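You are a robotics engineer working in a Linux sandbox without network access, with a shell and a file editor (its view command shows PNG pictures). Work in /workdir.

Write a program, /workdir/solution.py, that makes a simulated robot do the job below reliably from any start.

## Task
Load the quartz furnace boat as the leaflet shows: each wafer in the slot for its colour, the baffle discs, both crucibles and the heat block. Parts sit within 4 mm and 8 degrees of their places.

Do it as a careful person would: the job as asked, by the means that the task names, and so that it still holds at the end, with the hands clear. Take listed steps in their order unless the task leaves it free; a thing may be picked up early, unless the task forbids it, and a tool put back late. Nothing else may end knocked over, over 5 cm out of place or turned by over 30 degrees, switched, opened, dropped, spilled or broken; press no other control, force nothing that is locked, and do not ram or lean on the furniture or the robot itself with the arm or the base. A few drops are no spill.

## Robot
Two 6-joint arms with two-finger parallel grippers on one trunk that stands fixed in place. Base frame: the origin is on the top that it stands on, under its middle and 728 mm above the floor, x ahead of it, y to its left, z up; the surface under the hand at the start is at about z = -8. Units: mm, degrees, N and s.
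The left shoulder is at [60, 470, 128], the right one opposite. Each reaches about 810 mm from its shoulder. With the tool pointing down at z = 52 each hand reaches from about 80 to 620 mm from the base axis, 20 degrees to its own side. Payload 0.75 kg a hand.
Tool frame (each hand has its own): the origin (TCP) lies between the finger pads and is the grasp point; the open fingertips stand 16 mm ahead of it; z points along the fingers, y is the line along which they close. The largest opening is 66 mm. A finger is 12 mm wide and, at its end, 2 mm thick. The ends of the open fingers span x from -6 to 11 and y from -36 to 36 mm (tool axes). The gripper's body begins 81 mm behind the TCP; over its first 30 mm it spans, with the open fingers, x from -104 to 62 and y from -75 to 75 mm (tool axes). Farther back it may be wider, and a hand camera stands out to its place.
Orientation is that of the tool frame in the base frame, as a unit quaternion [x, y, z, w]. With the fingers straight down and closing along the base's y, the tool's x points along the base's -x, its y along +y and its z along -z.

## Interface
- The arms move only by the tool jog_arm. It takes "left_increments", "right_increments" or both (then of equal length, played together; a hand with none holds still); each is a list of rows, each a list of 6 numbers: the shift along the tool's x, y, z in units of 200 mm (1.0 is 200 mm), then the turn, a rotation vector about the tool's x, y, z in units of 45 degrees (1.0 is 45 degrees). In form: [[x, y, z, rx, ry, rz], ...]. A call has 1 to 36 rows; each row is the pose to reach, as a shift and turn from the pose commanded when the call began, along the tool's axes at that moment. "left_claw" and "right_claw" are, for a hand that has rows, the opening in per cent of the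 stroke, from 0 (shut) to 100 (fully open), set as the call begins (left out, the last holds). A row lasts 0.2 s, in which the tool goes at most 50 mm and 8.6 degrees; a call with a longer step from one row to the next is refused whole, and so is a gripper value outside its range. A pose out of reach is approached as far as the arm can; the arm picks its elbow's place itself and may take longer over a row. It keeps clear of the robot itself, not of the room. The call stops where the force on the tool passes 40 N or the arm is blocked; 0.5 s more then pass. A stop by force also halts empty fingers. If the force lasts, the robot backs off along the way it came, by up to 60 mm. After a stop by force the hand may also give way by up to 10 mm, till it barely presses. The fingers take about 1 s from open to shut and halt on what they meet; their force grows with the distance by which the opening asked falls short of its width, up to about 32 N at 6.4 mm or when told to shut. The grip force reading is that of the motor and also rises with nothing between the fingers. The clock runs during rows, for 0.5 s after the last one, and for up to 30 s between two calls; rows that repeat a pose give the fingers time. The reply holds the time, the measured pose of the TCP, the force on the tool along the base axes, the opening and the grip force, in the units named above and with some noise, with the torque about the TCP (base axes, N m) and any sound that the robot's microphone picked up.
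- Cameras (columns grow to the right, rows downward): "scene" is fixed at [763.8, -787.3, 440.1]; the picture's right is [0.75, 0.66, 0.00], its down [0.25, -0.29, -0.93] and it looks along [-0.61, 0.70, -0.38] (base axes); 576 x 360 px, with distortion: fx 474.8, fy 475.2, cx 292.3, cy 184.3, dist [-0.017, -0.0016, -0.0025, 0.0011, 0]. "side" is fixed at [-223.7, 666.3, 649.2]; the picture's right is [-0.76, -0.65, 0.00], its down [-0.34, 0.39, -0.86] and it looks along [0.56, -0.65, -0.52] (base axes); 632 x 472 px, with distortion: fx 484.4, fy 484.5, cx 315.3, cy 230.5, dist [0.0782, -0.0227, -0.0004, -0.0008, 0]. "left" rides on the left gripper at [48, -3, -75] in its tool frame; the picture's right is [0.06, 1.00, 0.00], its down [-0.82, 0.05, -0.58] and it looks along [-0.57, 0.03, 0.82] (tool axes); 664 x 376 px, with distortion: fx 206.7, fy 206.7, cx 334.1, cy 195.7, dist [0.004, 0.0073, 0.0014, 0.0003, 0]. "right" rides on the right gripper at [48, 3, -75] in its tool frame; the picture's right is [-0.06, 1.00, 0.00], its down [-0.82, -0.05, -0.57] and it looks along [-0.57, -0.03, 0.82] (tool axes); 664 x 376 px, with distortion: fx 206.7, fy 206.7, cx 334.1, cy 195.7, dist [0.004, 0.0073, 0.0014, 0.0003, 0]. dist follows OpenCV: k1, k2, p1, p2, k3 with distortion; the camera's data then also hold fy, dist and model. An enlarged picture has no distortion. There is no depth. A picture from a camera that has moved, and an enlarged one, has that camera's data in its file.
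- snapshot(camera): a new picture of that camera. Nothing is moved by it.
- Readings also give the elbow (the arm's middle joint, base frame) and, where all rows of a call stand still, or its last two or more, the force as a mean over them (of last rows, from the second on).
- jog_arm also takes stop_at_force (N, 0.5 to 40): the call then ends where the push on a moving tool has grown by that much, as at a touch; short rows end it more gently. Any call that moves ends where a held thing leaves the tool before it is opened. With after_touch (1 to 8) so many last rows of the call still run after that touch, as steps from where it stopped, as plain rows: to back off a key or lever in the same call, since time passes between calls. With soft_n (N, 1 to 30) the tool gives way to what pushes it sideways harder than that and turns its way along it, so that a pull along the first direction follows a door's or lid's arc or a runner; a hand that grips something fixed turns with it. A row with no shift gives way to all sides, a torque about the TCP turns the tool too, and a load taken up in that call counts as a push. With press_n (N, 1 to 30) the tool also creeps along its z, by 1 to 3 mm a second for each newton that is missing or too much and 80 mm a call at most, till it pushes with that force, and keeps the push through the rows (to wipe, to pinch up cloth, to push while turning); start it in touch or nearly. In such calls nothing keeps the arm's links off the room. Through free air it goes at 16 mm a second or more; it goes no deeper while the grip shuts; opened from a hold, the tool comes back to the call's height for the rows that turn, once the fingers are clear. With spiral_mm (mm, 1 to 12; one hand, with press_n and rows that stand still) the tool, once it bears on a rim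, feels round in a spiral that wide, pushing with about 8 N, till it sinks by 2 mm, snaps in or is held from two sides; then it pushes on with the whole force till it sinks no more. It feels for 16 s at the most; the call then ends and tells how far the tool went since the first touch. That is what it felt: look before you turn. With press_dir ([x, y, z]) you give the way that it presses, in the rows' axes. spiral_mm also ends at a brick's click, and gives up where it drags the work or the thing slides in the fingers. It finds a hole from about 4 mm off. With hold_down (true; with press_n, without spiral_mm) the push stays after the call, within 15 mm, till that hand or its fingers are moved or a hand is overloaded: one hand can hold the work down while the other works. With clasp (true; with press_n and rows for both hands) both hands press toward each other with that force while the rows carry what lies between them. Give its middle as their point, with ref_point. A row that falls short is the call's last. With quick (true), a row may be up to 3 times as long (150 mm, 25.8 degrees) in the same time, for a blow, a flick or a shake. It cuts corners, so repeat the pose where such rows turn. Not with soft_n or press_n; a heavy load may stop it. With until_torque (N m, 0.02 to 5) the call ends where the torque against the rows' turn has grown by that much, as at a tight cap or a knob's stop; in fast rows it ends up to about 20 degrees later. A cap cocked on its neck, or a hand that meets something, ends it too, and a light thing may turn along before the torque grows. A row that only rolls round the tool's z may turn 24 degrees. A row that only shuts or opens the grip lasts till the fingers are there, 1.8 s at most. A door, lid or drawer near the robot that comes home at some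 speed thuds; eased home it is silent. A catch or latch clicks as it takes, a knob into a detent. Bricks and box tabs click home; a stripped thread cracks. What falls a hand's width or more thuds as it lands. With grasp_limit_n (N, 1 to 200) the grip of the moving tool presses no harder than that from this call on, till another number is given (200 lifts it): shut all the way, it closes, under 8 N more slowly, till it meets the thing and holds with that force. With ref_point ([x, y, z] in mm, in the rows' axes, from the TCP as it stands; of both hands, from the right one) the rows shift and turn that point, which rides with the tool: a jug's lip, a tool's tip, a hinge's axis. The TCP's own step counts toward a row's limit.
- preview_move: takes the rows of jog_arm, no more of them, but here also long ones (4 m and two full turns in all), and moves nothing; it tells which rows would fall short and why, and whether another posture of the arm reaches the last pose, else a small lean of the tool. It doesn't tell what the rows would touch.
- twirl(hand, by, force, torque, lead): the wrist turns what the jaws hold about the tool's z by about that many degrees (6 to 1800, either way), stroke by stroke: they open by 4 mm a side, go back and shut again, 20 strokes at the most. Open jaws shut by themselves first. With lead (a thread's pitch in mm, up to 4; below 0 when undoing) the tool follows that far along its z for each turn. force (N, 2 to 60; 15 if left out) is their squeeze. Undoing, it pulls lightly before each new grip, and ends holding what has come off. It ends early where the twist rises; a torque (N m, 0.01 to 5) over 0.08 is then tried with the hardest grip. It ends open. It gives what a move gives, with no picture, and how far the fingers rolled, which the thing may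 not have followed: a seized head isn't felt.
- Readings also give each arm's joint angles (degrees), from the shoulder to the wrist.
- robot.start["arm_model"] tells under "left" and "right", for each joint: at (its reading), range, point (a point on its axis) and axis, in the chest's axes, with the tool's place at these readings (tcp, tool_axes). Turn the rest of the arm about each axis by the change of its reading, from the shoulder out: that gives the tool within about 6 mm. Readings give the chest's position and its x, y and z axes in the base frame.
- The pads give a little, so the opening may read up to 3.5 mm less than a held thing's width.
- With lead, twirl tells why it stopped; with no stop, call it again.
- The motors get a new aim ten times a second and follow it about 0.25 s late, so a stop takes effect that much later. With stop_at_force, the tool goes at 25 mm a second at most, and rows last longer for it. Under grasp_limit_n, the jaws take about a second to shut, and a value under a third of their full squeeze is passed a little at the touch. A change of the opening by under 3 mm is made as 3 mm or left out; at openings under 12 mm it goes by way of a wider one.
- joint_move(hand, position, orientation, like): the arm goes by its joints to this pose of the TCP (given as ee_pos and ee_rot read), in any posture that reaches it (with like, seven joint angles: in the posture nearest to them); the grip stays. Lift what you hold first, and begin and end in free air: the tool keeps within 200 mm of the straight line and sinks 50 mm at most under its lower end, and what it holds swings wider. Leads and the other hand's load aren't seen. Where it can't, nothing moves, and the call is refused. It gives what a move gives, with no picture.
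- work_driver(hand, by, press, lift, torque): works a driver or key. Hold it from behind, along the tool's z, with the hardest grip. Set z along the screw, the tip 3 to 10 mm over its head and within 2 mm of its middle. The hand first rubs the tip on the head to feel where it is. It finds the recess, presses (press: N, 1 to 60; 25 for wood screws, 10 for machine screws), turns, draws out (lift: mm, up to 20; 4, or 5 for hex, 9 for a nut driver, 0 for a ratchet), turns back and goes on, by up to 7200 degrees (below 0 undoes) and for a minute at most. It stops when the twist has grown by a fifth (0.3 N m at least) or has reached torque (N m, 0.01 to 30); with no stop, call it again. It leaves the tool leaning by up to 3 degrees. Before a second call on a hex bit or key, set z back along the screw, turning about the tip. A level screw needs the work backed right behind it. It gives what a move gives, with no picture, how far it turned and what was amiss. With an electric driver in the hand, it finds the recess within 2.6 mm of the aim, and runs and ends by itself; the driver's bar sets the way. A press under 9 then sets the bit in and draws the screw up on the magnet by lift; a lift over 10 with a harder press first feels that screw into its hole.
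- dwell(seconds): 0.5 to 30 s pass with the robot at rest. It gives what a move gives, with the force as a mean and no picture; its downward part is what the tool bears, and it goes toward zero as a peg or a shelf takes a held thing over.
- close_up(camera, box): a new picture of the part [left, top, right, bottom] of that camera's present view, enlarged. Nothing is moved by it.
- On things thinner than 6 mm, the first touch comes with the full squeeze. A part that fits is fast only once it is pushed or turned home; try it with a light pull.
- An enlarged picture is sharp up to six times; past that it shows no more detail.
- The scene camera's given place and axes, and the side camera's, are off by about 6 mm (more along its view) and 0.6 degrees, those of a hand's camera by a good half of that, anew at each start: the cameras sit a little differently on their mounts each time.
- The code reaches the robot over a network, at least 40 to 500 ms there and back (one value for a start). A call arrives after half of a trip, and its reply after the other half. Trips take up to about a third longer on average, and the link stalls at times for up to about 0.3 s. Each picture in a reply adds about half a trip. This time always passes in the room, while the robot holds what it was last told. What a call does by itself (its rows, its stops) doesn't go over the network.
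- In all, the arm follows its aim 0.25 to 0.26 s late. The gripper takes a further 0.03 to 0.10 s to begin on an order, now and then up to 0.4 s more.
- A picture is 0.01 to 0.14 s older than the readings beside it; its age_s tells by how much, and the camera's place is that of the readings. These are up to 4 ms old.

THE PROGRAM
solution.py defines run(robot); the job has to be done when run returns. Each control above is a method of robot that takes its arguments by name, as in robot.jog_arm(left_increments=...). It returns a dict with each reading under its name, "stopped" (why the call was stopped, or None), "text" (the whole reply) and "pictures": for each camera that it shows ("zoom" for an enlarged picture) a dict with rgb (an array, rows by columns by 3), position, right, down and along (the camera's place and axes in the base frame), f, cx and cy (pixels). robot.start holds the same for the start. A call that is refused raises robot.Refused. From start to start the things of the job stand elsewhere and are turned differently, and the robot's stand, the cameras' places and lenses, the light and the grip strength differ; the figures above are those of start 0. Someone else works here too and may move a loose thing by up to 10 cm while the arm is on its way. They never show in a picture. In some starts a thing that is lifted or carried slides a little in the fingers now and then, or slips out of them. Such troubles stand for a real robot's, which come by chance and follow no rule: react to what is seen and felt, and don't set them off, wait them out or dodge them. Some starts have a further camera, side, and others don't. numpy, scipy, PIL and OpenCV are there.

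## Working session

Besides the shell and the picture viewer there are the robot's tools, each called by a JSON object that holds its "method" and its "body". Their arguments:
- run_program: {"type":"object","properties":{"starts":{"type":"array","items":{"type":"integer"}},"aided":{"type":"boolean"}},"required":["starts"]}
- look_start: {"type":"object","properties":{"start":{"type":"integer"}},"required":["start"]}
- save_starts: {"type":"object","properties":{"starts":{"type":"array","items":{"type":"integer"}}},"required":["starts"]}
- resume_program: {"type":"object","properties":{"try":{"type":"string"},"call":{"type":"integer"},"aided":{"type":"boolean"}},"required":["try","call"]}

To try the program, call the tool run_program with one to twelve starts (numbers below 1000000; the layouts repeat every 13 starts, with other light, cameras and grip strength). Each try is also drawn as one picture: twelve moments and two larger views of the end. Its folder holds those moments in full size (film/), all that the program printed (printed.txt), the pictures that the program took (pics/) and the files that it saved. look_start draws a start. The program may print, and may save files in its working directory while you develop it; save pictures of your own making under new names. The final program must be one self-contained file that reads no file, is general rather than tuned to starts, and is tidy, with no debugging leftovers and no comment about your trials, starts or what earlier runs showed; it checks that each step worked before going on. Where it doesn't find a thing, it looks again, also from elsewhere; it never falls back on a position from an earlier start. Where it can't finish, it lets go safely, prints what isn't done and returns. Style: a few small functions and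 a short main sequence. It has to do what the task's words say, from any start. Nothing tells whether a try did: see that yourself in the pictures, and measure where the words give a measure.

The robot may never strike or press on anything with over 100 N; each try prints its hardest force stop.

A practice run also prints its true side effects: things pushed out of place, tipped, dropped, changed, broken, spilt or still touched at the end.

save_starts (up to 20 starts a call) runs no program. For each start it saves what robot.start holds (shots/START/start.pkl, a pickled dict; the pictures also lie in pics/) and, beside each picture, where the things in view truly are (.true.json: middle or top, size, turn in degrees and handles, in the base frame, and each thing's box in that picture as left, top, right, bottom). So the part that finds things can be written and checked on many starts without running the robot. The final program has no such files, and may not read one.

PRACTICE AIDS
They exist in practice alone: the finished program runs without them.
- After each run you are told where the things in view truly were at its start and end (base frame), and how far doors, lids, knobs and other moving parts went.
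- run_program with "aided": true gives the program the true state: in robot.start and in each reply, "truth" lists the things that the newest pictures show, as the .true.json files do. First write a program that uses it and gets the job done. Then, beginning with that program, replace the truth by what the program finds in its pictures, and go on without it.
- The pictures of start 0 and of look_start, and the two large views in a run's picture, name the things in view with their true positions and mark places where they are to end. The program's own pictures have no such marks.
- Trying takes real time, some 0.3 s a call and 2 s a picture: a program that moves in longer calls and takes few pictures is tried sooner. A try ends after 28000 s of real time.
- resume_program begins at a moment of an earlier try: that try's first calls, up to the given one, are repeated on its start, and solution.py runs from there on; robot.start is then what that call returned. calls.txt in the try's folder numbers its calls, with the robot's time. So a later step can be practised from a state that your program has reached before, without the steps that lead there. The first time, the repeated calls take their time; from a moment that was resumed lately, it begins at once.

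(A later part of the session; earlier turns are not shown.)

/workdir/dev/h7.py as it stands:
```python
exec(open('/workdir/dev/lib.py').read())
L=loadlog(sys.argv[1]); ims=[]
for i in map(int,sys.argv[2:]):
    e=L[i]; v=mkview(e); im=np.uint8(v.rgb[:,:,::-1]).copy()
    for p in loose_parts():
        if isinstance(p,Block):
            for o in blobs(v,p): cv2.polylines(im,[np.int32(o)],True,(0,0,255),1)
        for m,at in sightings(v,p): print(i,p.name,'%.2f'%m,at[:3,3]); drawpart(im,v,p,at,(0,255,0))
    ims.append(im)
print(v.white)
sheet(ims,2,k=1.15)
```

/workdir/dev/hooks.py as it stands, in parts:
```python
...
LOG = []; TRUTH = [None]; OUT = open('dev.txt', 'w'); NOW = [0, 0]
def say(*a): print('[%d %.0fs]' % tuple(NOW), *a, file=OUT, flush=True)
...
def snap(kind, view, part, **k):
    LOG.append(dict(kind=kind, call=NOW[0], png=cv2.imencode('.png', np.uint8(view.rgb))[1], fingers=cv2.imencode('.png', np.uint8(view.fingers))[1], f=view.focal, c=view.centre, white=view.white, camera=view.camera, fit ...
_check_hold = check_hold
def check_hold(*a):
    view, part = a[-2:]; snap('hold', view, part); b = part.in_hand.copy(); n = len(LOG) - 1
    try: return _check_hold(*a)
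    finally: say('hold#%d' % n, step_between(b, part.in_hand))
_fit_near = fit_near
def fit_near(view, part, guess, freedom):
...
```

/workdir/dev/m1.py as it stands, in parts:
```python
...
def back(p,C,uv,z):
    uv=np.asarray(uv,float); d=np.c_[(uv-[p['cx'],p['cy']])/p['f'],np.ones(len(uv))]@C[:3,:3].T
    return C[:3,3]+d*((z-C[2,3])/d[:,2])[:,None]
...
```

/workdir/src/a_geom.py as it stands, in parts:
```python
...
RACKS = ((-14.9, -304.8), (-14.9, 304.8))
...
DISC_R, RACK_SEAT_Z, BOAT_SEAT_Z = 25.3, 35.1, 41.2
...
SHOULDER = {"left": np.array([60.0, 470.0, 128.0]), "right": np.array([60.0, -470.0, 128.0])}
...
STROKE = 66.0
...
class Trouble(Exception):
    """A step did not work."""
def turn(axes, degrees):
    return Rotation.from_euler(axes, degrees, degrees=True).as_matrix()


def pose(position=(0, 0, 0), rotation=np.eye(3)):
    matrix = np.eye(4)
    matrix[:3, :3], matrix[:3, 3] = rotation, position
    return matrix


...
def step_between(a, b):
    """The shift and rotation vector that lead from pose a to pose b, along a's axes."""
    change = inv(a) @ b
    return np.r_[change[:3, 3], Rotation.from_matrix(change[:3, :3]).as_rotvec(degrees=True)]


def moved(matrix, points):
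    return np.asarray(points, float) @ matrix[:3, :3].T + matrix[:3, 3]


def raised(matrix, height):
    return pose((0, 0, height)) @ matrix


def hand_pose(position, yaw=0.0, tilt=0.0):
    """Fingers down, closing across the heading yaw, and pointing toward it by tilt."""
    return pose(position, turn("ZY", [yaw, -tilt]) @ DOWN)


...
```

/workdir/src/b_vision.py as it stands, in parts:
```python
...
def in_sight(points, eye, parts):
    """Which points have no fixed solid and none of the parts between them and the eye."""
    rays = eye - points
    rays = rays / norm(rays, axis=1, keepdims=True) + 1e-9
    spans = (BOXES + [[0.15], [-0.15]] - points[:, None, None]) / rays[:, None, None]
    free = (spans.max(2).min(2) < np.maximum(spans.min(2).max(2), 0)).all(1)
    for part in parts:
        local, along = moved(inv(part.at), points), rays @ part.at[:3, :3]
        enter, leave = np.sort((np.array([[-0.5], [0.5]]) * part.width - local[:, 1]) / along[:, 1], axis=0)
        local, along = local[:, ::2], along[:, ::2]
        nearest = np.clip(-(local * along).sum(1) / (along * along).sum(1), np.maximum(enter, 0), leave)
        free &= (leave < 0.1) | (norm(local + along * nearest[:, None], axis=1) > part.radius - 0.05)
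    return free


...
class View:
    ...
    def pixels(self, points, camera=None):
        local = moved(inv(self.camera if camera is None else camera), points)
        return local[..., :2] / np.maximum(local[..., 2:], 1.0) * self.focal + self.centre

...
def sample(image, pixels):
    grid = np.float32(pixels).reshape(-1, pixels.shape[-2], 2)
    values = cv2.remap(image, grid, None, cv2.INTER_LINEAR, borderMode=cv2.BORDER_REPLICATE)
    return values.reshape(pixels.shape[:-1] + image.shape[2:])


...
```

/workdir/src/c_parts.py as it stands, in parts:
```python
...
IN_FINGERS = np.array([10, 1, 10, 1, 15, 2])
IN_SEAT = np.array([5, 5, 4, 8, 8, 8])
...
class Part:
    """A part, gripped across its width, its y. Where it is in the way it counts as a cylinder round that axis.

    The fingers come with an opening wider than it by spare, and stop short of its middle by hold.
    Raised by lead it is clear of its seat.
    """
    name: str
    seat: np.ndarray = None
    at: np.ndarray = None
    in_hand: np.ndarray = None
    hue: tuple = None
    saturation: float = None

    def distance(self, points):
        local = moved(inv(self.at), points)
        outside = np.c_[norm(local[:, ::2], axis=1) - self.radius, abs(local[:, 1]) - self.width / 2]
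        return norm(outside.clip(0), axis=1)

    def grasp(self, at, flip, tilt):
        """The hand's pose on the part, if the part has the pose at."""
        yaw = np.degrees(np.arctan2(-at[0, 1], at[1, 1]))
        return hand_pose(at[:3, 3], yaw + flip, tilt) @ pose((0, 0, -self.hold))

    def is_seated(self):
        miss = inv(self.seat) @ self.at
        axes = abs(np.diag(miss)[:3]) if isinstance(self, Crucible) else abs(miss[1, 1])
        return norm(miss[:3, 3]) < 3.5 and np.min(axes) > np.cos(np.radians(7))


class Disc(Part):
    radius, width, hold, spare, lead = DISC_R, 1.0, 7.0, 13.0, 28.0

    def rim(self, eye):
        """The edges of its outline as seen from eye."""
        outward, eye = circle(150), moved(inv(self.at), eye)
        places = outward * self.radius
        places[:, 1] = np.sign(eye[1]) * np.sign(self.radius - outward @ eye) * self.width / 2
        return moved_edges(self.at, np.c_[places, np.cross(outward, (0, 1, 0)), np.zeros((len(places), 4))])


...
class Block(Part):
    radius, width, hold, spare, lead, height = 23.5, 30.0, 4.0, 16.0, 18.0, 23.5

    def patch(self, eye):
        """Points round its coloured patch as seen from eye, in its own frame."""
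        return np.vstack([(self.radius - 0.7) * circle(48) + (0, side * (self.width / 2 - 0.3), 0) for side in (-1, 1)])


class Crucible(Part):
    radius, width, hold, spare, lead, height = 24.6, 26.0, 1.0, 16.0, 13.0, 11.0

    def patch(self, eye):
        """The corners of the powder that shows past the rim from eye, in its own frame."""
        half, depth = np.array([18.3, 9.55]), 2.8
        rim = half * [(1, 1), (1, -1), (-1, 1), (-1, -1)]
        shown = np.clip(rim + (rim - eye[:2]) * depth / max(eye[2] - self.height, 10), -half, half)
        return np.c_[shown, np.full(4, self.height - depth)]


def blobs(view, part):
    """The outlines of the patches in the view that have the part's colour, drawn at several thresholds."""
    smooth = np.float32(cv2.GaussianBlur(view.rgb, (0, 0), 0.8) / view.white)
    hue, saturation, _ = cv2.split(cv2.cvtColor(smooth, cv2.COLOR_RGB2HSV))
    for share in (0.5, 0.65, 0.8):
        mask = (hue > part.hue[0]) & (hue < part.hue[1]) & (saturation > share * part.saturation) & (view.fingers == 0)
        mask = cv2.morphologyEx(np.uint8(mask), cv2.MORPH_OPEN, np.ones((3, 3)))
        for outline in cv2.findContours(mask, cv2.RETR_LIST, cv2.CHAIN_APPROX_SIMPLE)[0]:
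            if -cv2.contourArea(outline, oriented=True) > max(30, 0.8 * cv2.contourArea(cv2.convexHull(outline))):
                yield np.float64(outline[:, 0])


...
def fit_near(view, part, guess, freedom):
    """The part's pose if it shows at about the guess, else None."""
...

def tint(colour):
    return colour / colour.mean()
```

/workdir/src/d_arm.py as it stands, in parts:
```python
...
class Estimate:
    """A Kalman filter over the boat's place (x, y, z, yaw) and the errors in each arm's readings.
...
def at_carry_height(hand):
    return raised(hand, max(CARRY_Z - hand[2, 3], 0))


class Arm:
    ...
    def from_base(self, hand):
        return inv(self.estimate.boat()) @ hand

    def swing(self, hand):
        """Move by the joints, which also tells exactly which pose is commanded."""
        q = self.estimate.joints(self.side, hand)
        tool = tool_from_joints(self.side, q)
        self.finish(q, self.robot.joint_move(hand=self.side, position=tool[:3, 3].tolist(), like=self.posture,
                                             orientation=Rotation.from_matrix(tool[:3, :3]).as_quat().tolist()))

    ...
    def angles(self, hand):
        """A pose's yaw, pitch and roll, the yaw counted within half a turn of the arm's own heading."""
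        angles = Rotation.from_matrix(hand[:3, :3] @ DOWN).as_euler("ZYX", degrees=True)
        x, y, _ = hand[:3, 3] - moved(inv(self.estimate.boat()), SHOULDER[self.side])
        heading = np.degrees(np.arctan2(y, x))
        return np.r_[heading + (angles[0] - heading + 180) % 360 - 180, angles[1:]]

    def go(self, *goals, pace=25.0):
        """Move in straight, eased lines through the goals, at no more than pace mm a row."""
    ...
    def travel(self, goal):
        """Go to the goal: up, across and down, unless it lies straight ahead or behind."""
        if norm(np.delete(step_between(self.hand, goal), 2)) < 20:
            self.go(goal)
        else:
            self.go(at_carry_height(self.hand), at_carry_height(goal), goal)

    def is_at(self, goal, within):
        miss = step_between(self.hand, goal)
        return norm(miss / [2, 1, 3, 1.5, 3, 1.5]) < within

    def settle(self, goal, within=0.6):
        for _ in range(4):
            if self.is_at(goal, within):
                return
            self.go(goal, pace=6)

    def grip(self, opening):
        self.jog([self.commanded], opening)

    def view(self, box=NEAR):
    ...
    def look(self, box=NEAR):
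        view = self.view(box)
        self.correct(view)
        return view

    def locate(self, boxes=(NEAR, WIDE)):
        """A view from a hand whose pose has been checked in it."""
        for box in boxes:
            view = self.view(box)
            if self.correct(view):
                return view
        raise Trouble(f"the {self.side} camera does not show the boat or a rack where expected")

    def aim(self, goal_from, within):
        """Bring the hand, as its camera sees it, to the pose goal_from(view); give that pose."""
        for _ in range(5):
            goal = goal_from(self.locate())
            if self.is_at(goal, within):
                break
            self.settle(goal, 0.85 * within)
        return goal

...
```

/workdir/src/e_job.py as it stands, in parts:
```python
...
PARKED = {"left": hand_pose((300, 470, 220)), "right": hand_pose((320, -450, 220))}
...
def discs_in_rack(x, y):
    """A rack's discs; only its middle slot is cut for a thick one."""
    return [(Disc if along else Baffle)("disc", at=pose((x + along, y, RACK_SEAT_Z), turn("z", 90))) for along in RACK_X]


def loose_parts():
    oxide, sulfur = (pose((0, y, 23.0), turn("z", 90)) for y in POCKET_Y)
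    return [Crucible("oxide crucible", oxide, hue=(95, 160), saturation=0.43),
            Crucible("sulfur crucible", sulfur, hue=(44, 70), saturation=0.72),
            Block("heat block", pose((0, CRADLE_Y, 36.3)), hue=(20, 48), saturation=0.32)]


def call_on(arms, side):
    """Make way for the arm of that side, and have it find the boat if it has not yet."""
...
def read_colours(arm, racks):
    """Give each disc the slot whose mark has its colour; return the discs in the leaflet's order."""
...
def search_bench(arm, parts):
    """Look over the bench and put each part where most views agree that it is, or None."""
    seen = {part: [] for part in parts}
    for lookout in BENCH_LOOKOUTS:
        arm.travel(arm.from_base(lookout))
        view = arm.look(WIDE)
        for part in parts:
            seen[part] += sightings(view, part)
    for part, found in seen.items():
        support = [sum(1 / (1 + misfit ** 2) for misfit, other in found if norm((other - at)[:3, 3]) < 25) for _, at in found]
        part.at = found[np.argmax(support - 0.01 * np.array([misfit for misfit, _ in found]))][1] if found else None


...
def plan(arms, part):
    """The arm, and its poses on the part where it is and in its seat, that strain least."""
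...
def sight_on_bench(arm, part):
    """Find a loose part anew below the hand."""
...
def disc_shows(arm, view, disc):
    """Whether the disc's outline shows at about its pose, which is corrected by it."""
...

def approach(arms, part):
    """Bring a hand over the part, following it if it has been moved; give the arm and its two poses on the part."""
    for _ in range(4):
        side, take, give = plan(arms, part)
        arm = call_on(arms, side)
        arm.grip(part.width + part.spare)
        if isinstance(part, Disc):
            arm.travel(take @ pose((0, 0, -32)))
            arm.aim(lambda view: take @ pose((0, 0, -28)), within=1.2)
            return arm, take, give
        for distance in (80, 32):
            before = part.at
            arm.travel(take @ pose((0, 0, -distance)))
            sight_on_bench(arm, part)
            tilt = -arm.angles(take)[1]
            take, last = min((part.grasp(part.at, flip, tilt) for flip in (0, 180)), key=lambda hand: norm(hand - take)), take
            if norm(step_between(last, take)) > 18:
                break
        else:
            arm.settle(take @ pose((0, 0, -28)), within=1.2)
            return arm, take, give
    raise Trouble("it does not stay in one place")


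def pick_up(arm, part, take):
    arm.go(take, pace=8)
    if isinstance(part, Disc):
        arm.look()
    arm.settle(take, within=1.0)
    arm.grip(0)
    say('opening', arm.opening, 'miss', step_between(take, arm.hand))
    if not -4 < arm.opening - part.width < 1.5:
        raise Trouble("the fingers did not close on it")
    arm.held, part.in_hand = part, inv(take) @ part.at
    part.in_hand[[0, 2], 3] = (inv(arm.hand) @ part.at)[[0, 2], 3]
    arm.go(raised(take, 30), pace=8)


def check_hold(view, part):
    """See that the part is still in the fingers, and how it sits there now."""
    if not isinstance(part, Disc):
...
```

```bash
cd /workdir && python3 - <<'E'
import re
s=open('src/c_parts.py').read()
s=s.replace('''    The fingers come with an opening wider than it by spare, and stop short of its middle by hold.
    Raised by lead it is clear of its seat.
''','''    The fingers come with an opening wider than it by spare, and stop short of its middle by hold.
    It sinks into its seat by depth, if the hand is aimed to within play (mm and degrees).
''')
s=s.replace('''    def is_seated(self):
        miss = inv(self.seat) @ self.at
        axes = abs(np.diag(miss)[:3]) if isinstance(self, Crucible) else abs(miss[1, 1])
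        return norm(miss[:3, 3]) < 3.5 and np.min(axes) > np.cos(np.radians(7))
''','''    def placing(self, give):
        """The hand's pose, near the planned pose give, that brings the part as it is held into its seat."""
        return pose(self.seat[:3, 3] - moved(give, self.in_hand[:3, 3])) @ give

    def is_seated(self):
        miss = inv(self.seat) @ self.at
        return norm(miss[:3, 3]) < 3.8 and abs(miss[1, 1]) > np.cos(np.radians(7))
''')
s=s.replace("radius, width, hold, spare, lead = DISC_R, 1.0, 7.0, 13.0, 28.0","radius, width, hold, spare, depth = DISC_R, 1.0, 7.0, 13.0, 19.0\n    play = np.array([1.5, 0.7, 2.5, 1, 2, 1])")
s=s.replace("radius, width, hold, spare, lead, height = 23.5, 30.0, 4.0, 16.0, 18.0, 23.5","radius, width, hold, spare, depth, height = 23.5, 30.0, 4.0, 16.0, 12.0, 23.5\n    play = np.array([1.5, 0.8, 2.5, 1.2, 3, 1.2])")
s=s.replace("radius, width, hold, spare, lead, height = 24.6, 26.0, 1.0, 16.0, 13.0, 11.0","radius, width, hold, spare, depth, height = 24.6, 26.0, 1.0, 16.0, 6.0, 11.0\n    play = np.array([0.9, 0.9, 2.5, 2, 2.5, 1.5])")
s=s.replace('''        return np.c_[shown, np.full(4, self.height - depth)]
''','''        return np.c_[shown, np.full(4, self.height - depth)]

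    def placing(self, give):
        return nearest([self.seat @ pose(rotation=turn("z", flip)) @ inv(self.in_hand) for flip in (0, 180)], give)

    def is_seated(self):
        return super().is_seated() and abs(self.at[2, 0]) < np.sin(np.radians(3.2))
''')
s=s.replace('''    for share in (0.5, 0.65, 0.8):
        mask = (hue > part.hue[0]) & (hue < part.hue[1]) & (saturation > share * part.saturation) & (view.fingers == 0)
        mask = cv2.morphologyEx(np.uint8(mask), cv2.MORPH_OPEN, np.ones((3, 3)))
''','''    overexposed = view.rgb[..., 0] > 247
    coloured = (hue > part.hue[0]) & (hue < part.hue[1] + 20 * overexposed) & (view.fingers == 0)
    for share in (0.35, 0.5, 0.65, 0.8):
        mask = cv2.morphologyEx(np.uint8(coloured & (saturation > share * part.saturation)), cv2.MORPH_OPEN, np.ones((3, 3)))
''')
s=s.replace("smooth = np.float32(cv2.GaussianBlur(view.rgb, (0, 0), 0.8) / view.white)","smooth = np.float32(np.minimum(cv2.GaussianBlur(view.rgb, (0, 0), 0.8) / view.white, 255 / view.white.max()))")
s=s.replace('''def tint(colour):''','''def edge_on_contrast(view, hand):
    """How much a line that juts out from between the shut fingers stands out from both its sides."""
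    x, y = np.mgrid[7:18:0.5, -4.5:4.6:0.25]
    colours = sample(view.rgb, view.pixels(moved(hand, np.dstack([x, y, 0 * x]))))
    steps = norm(colours[:, 10:] - colours[:, :-10], axis=2) / norm(colours, axis=2).mean()
    return np.percentile(cv2.dilate(np.minimum(steps[:, 10:], steps[:, :-10]), np.ones((1, 3))), 15, axis=0).max()


def tint(colour):''')
open('src/c_parts.py','w').write(s)

s=open('src/a_geom.py').read()
s=s.replace('''def hand_pose(''','''def nearest(poses, other):
    return min(poses, key=lambda matrix: norm(step_between(matrix, other)[3:]))


def hand_pose(''')
open('src/a_geom.py','w').write(s)
s=open('src/b_vision.py').read()
s=s.replace("        nearest = np.clip(-(local","        closest = np.clip(-(local").replace("along * nearest[:, None]","along * closest[:, None]")
open('src/b_vision.py','w').write(s)

s=open('src/d_arm.py').read()
a=s.index("    def is_at("); b=s.index("    def grip(")
s=s[:a]+'''    def is_at(self, goal, play):
        return norm(step_between(self.hand, goal) / play) < 1

    def settle(self, goal, play):
        """Make up for what the last move fell short, unless something holds the hand back."""
        for attempt in range(4):
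            if self.is_at(goal, play):
                return
            if attempt and norm((self.hand - goal)[:3, 3]) > 8:
                raise Trouble(f"something is in the {self.side} hand's way")
            self.go(goal, pace=6)

'''+s[b:]
s=s.replace("def aim(self, goal_from, within):","def aim(self, goal_from, play):").replace("if self.is_at(goal, within):\n                break\n            self.settle(goal, 0.85 * within)","if self.is_at(goal, play):\n                break\n            self.settle(goal, 0.85 * play)")
open('src/d_arm.py','w').write(s)

s=open('src/e_job.py').read()
a=s.index("def approach(")
s=s[:a]+'''def approach(arms, part):
    """Bring a hand over the part, following it if it has been moved; give the arm and its two poses on the part."""
    for _ in range(4):
        side, take, give = plan(arms, part)
        arm = call_on(arms, side)
        arm.grip(part.width + part.spare)
        if isinstance(part, Disc):
            arm.travel(take @ pose((0, 0, -32)))
            arm.aim(lambda view: take @ pose((0, 0, -28)), 1.6 * part.play)
            return arm, take, give
        for distance in (80, 32):
            arm.travel(take @ pose((0, 0, -distance)))
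            sight_on_bench(arm, part)
            take, last = nearest([part.grasp(part.at, flip, -arm.angles(take)[1]) for flip in (0, 180)], take), take
            if norm(step_between(last, take)) > 18:
                break
        else:
            arm.settle(take @ pose((0, 0, -28)), 1.6 * part.play)
            return arm, take, give
    raise Trouble("it does not stay in one place")


def pick_up(arm, part, take):
    arm.go(take, pace=8)
    if isinstance(part, Disc):
        arm.look()
    arm.settle(take, 1.4 * part.play)
    arm.grip(0)
    say('opening', arm.opening, 'miss', step_between(take, arm.hand))
    arm.held, part.in_hand = part, inv(take) @ part.at
    part.in_hand[[0, 2], 3] = (inv(arm.hand) @ part.at)[[0, 2], 3]
    check_hold(arm)
    arm.go(raised(take, 30), pace=8)
    check_hold(arm)


def check_hold(arm, view=None):
    """Feel, and see in the view, that the part is still in the fingers and how it sits there now."""
    part = arm.held
    part.at = arm.hand @ part.in_hand
    if abs(arm.opening + 1.1 - part.width) > 0.8 + 0.08 * part.width:
        part.at = None
    elif view and isinstance(part, Disc):
        say('ridge %.2f' % edge_on_contrast(view, arm.hand))
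    elif view:
        part.at = fit_near(view, part, part.at, IN_FINGERS)
    if part.at is None:
        arm.held = None
        raise Trouble("it is not in the fingers")
    part.in_hand = inv(arm.hand) @ part.at


def set_down(arm, part, give):
    def over_seat(view, height=part.depth + 8):
        check_hold(arm, view)
        return raised(part.placing(give), height)

    arm.travel(at_carry_height(give))
    arm.go(over_seat(arm.locate()))
    arm.aim(over_seat, part.play)
    arm.go(raised(part.placing(give), -0.5), pace=5)
    goal = over_seat(arm.locate(), -0.5)
    say('down', part.name, (part.at - part.seat)[:3, 3], 'in_hand', part.in_hand[:3, 3])
    if 2 < (part.at - part.seat)[2, 3] < 9:
        lengthwise = part.seat[:3, 0]
        arm.go(pose(2.5 * lengthwise) @ goal, pose(-2.5 * lengthwise) @ goal, goal, pace=2)
        check_hold(arm, arm.locate())
        say('wiggled', (part.at - part.seat)[:3, 3])
    if (part.at - part.seat)[2, 3] > 0.6 * part.depth:
        raise Trouble("it does not sink into its seat")
    let_go(arm)


def let_go(arm):
    arm.held = None
    arm.grip(arm.opening + 8)
    arm.go(arm.hand @ pose((0, 0, -30)), pace=8)


def check_seat(arm, part):
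    """Look whether the part sits in its seat."""
    if isinstance(part, Disc):
        arm.travel(pose((0, -70 if arm.side == "right" else 70, 0)) @ at_carry_height(arm.hand))
        part.at = part.seat
        if not disc_shows(arm, arm.locate(), part):
            part.at = None
    else:
        part.at = fit_near(arm.locate(), part, part.seat, IN_SEAT)
    say('SEATED', part.name, part.at is not None and (step_between(part.seat, part.at), part.is_seated()))
    if part.at is None or not part.is_seated():
        raise Trouble("it does not sit right")


def find(arms, part):
    if not isinstance(part, Disc):
        search_bench(call_on(arms, "right"), [part])
    if part.at is None:
        raise Trouble("it is nowhere to be seen")


def load(arms, part):
    """Put the part in its seat, taking the work up again wherever a step fails; tell whether it sits there."""
    arm = give = None
    for _ in range(4):
        try:
            if not (arm and arm.held):
                if part.at is None:
                    find(arms, part)
                arm, take, give = approach(arms, part)
                pick_up(arm, part, take)
            set_down(arm, part, give)
            check_seat(arm, part)
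            return True
        except Trouble as trouble:
            print(f"{part.name}: {trouble}")
            say('TROUBLE', part.name, trouble)
            for each in arms.values():
                if not each.parked:
                    if not each.held:
                        let_go(each)
                    each.go(at_carry_height(each.hand), pace=10)
    return False


def run(robot):
    racks, loose, estimate = [discs_in_rack(*rack) for rack in RACKS], loose_parts(), Estimate()
    arms = {side: Arm(robot, side, estimate, sum(racks, loose)) for side in SHOULDER}
    for arm in arms.values():
        arm.swing(PARKED[arm.side])
        arm.parked = True
    arm = call_on(arms, "right")
    discs = read_colours(arm, racks)
    search_bench(arm, loose)
    for part in discs + loose:
        say('PART', part.name, None if part.at is None else part.at[:3, 3])
        if not load(arms, part):
            print("NOT DONE", part.name)
    for arm in arms.values():
        arm.travel(arm.from_base(PARKED[arm.side]))
'''
s=s.replace('''    seen = {part: [] for part in parts}
''','''    seen = {part: [] for part in parts}
    arm.grip(STROKE)
''')
open('src/e_job.py','w').write(s)

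s=open('dev/hooks.py').read()
a=s.index("def check_hold(*a)"); b=s.index("_fit_near = ")
s=s[:a]+'''def check_hold(arm, view=None):
    if view is None: return _check_hold(arm)
    part = arm.held; part.at = arm.hand @ part.in_hand; snap('hold', view, part, hand=arm.hand, opening=arm.opening); b = part.in_hand.copy(); n = len(LOG) - 1
    try: return _check_hold(arm, view)
    finally: say('hold#%d' % n, step_between(b, part.in_hand), 'true-est', true_minus(part))
def true_minus(part):
    T = TRUTH[0]; b = [t for t in T or [] if 'boat' in t['name']]
    if not b or part.at is None: return None
    P = [turn('z', -((b[0]['yaw'] + 45) % 90 - 45)) @ (np.array(t['centre']) - b[0]['centre']) + [0, 0, 23] - part.at[:3, 3] for t in T if 'centre' in t and t['name'].split()[-1] in part.name]
    return min(P, key=norm).round(1) if P else None
'''+s[b:]
open('dev/hooks.py','w').write(s)
E
python3 dev/h7.py 013_start24 3 4 5 6 7 8 | grep block; sed -i 's/for H in .*/for H in [(18.3,9.55)]:/' dev/h6.py; python3 dev/h6.py; dev/build.sh dev/hooks.py; df -h /workdir | tail -1; free -g | head -2
```

```text
4 heat block 0.63 [106.42  13.7   22.14]
5 heat block 0.45 [106.14  13.95  23.11]
6 heat block 0.32 [105.15  13.62  23.68]
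6 heat block 0.50 [105.9   13.71  22.38]
6 heat block 1.10 [106.87  13.49  20.18]
7 heat block 2.86 [109.17   5.65  16.28]
8 heat block 0.46 [106.59  13.41  22.67]
8 heat block 1.30 [108.48  13.24  20.28]
(18.3, 9.55)
  0 0.0 [ 0.09 -0.15 -0.73  0.8 ] [0.56 0.63 0.94 1.19]  z by start [-0.62 -0.51  0.02 -0.7  -1.63 -0.74]
  0 1.0 [-0.05 -0.53  0.12  1.  ] [0.77 0.72 0.61 0.63]  z by start [ 0.2  -0.07  1.07 -0.7  -0.27  0.42]
  1 0.0 [ 0.08  0.04 -0.8   1.4 ] [0.5  0.75 1.13 2.83]  z by start [ 0.11  0.15 -1.48 -3.01 -0.08 -0.49]
  1 1.0 [ 0.21  0.03 -0.59  0.48] [0.72 0.72 0.98 2.61]  z by start [-0.79 -0.23  0.78 -2.49 -0.42 -0.38]
  seated pitch [-0.46 -1.41 -0.88 -1.02  5.25 -0.61  5.37  6.23  0.54 -0.22 -1.44 -0.11]
block
  0 0.0 [-0.26 -0.4  -1.1   0.07] [0.92 0.54 0.54 0.22]  z by start [-0.7  -1.61 -1.44 -0.88 -1.18]
  1 0.0 [ 0.06 -0.52  0.58 -0.15] [0.96 0.37 1.17 1.06]  z by start [ 0.23  2.18 -1.38  1.12  0.77]
  seated pitch [-2.07  0.48 -0.54  0.79  0.58]
/dev/vda        252G  2.6G   79G   4% /
               total        used        free      shared  buff/cache   available
Mem:               3           0           3           0           0           3
```

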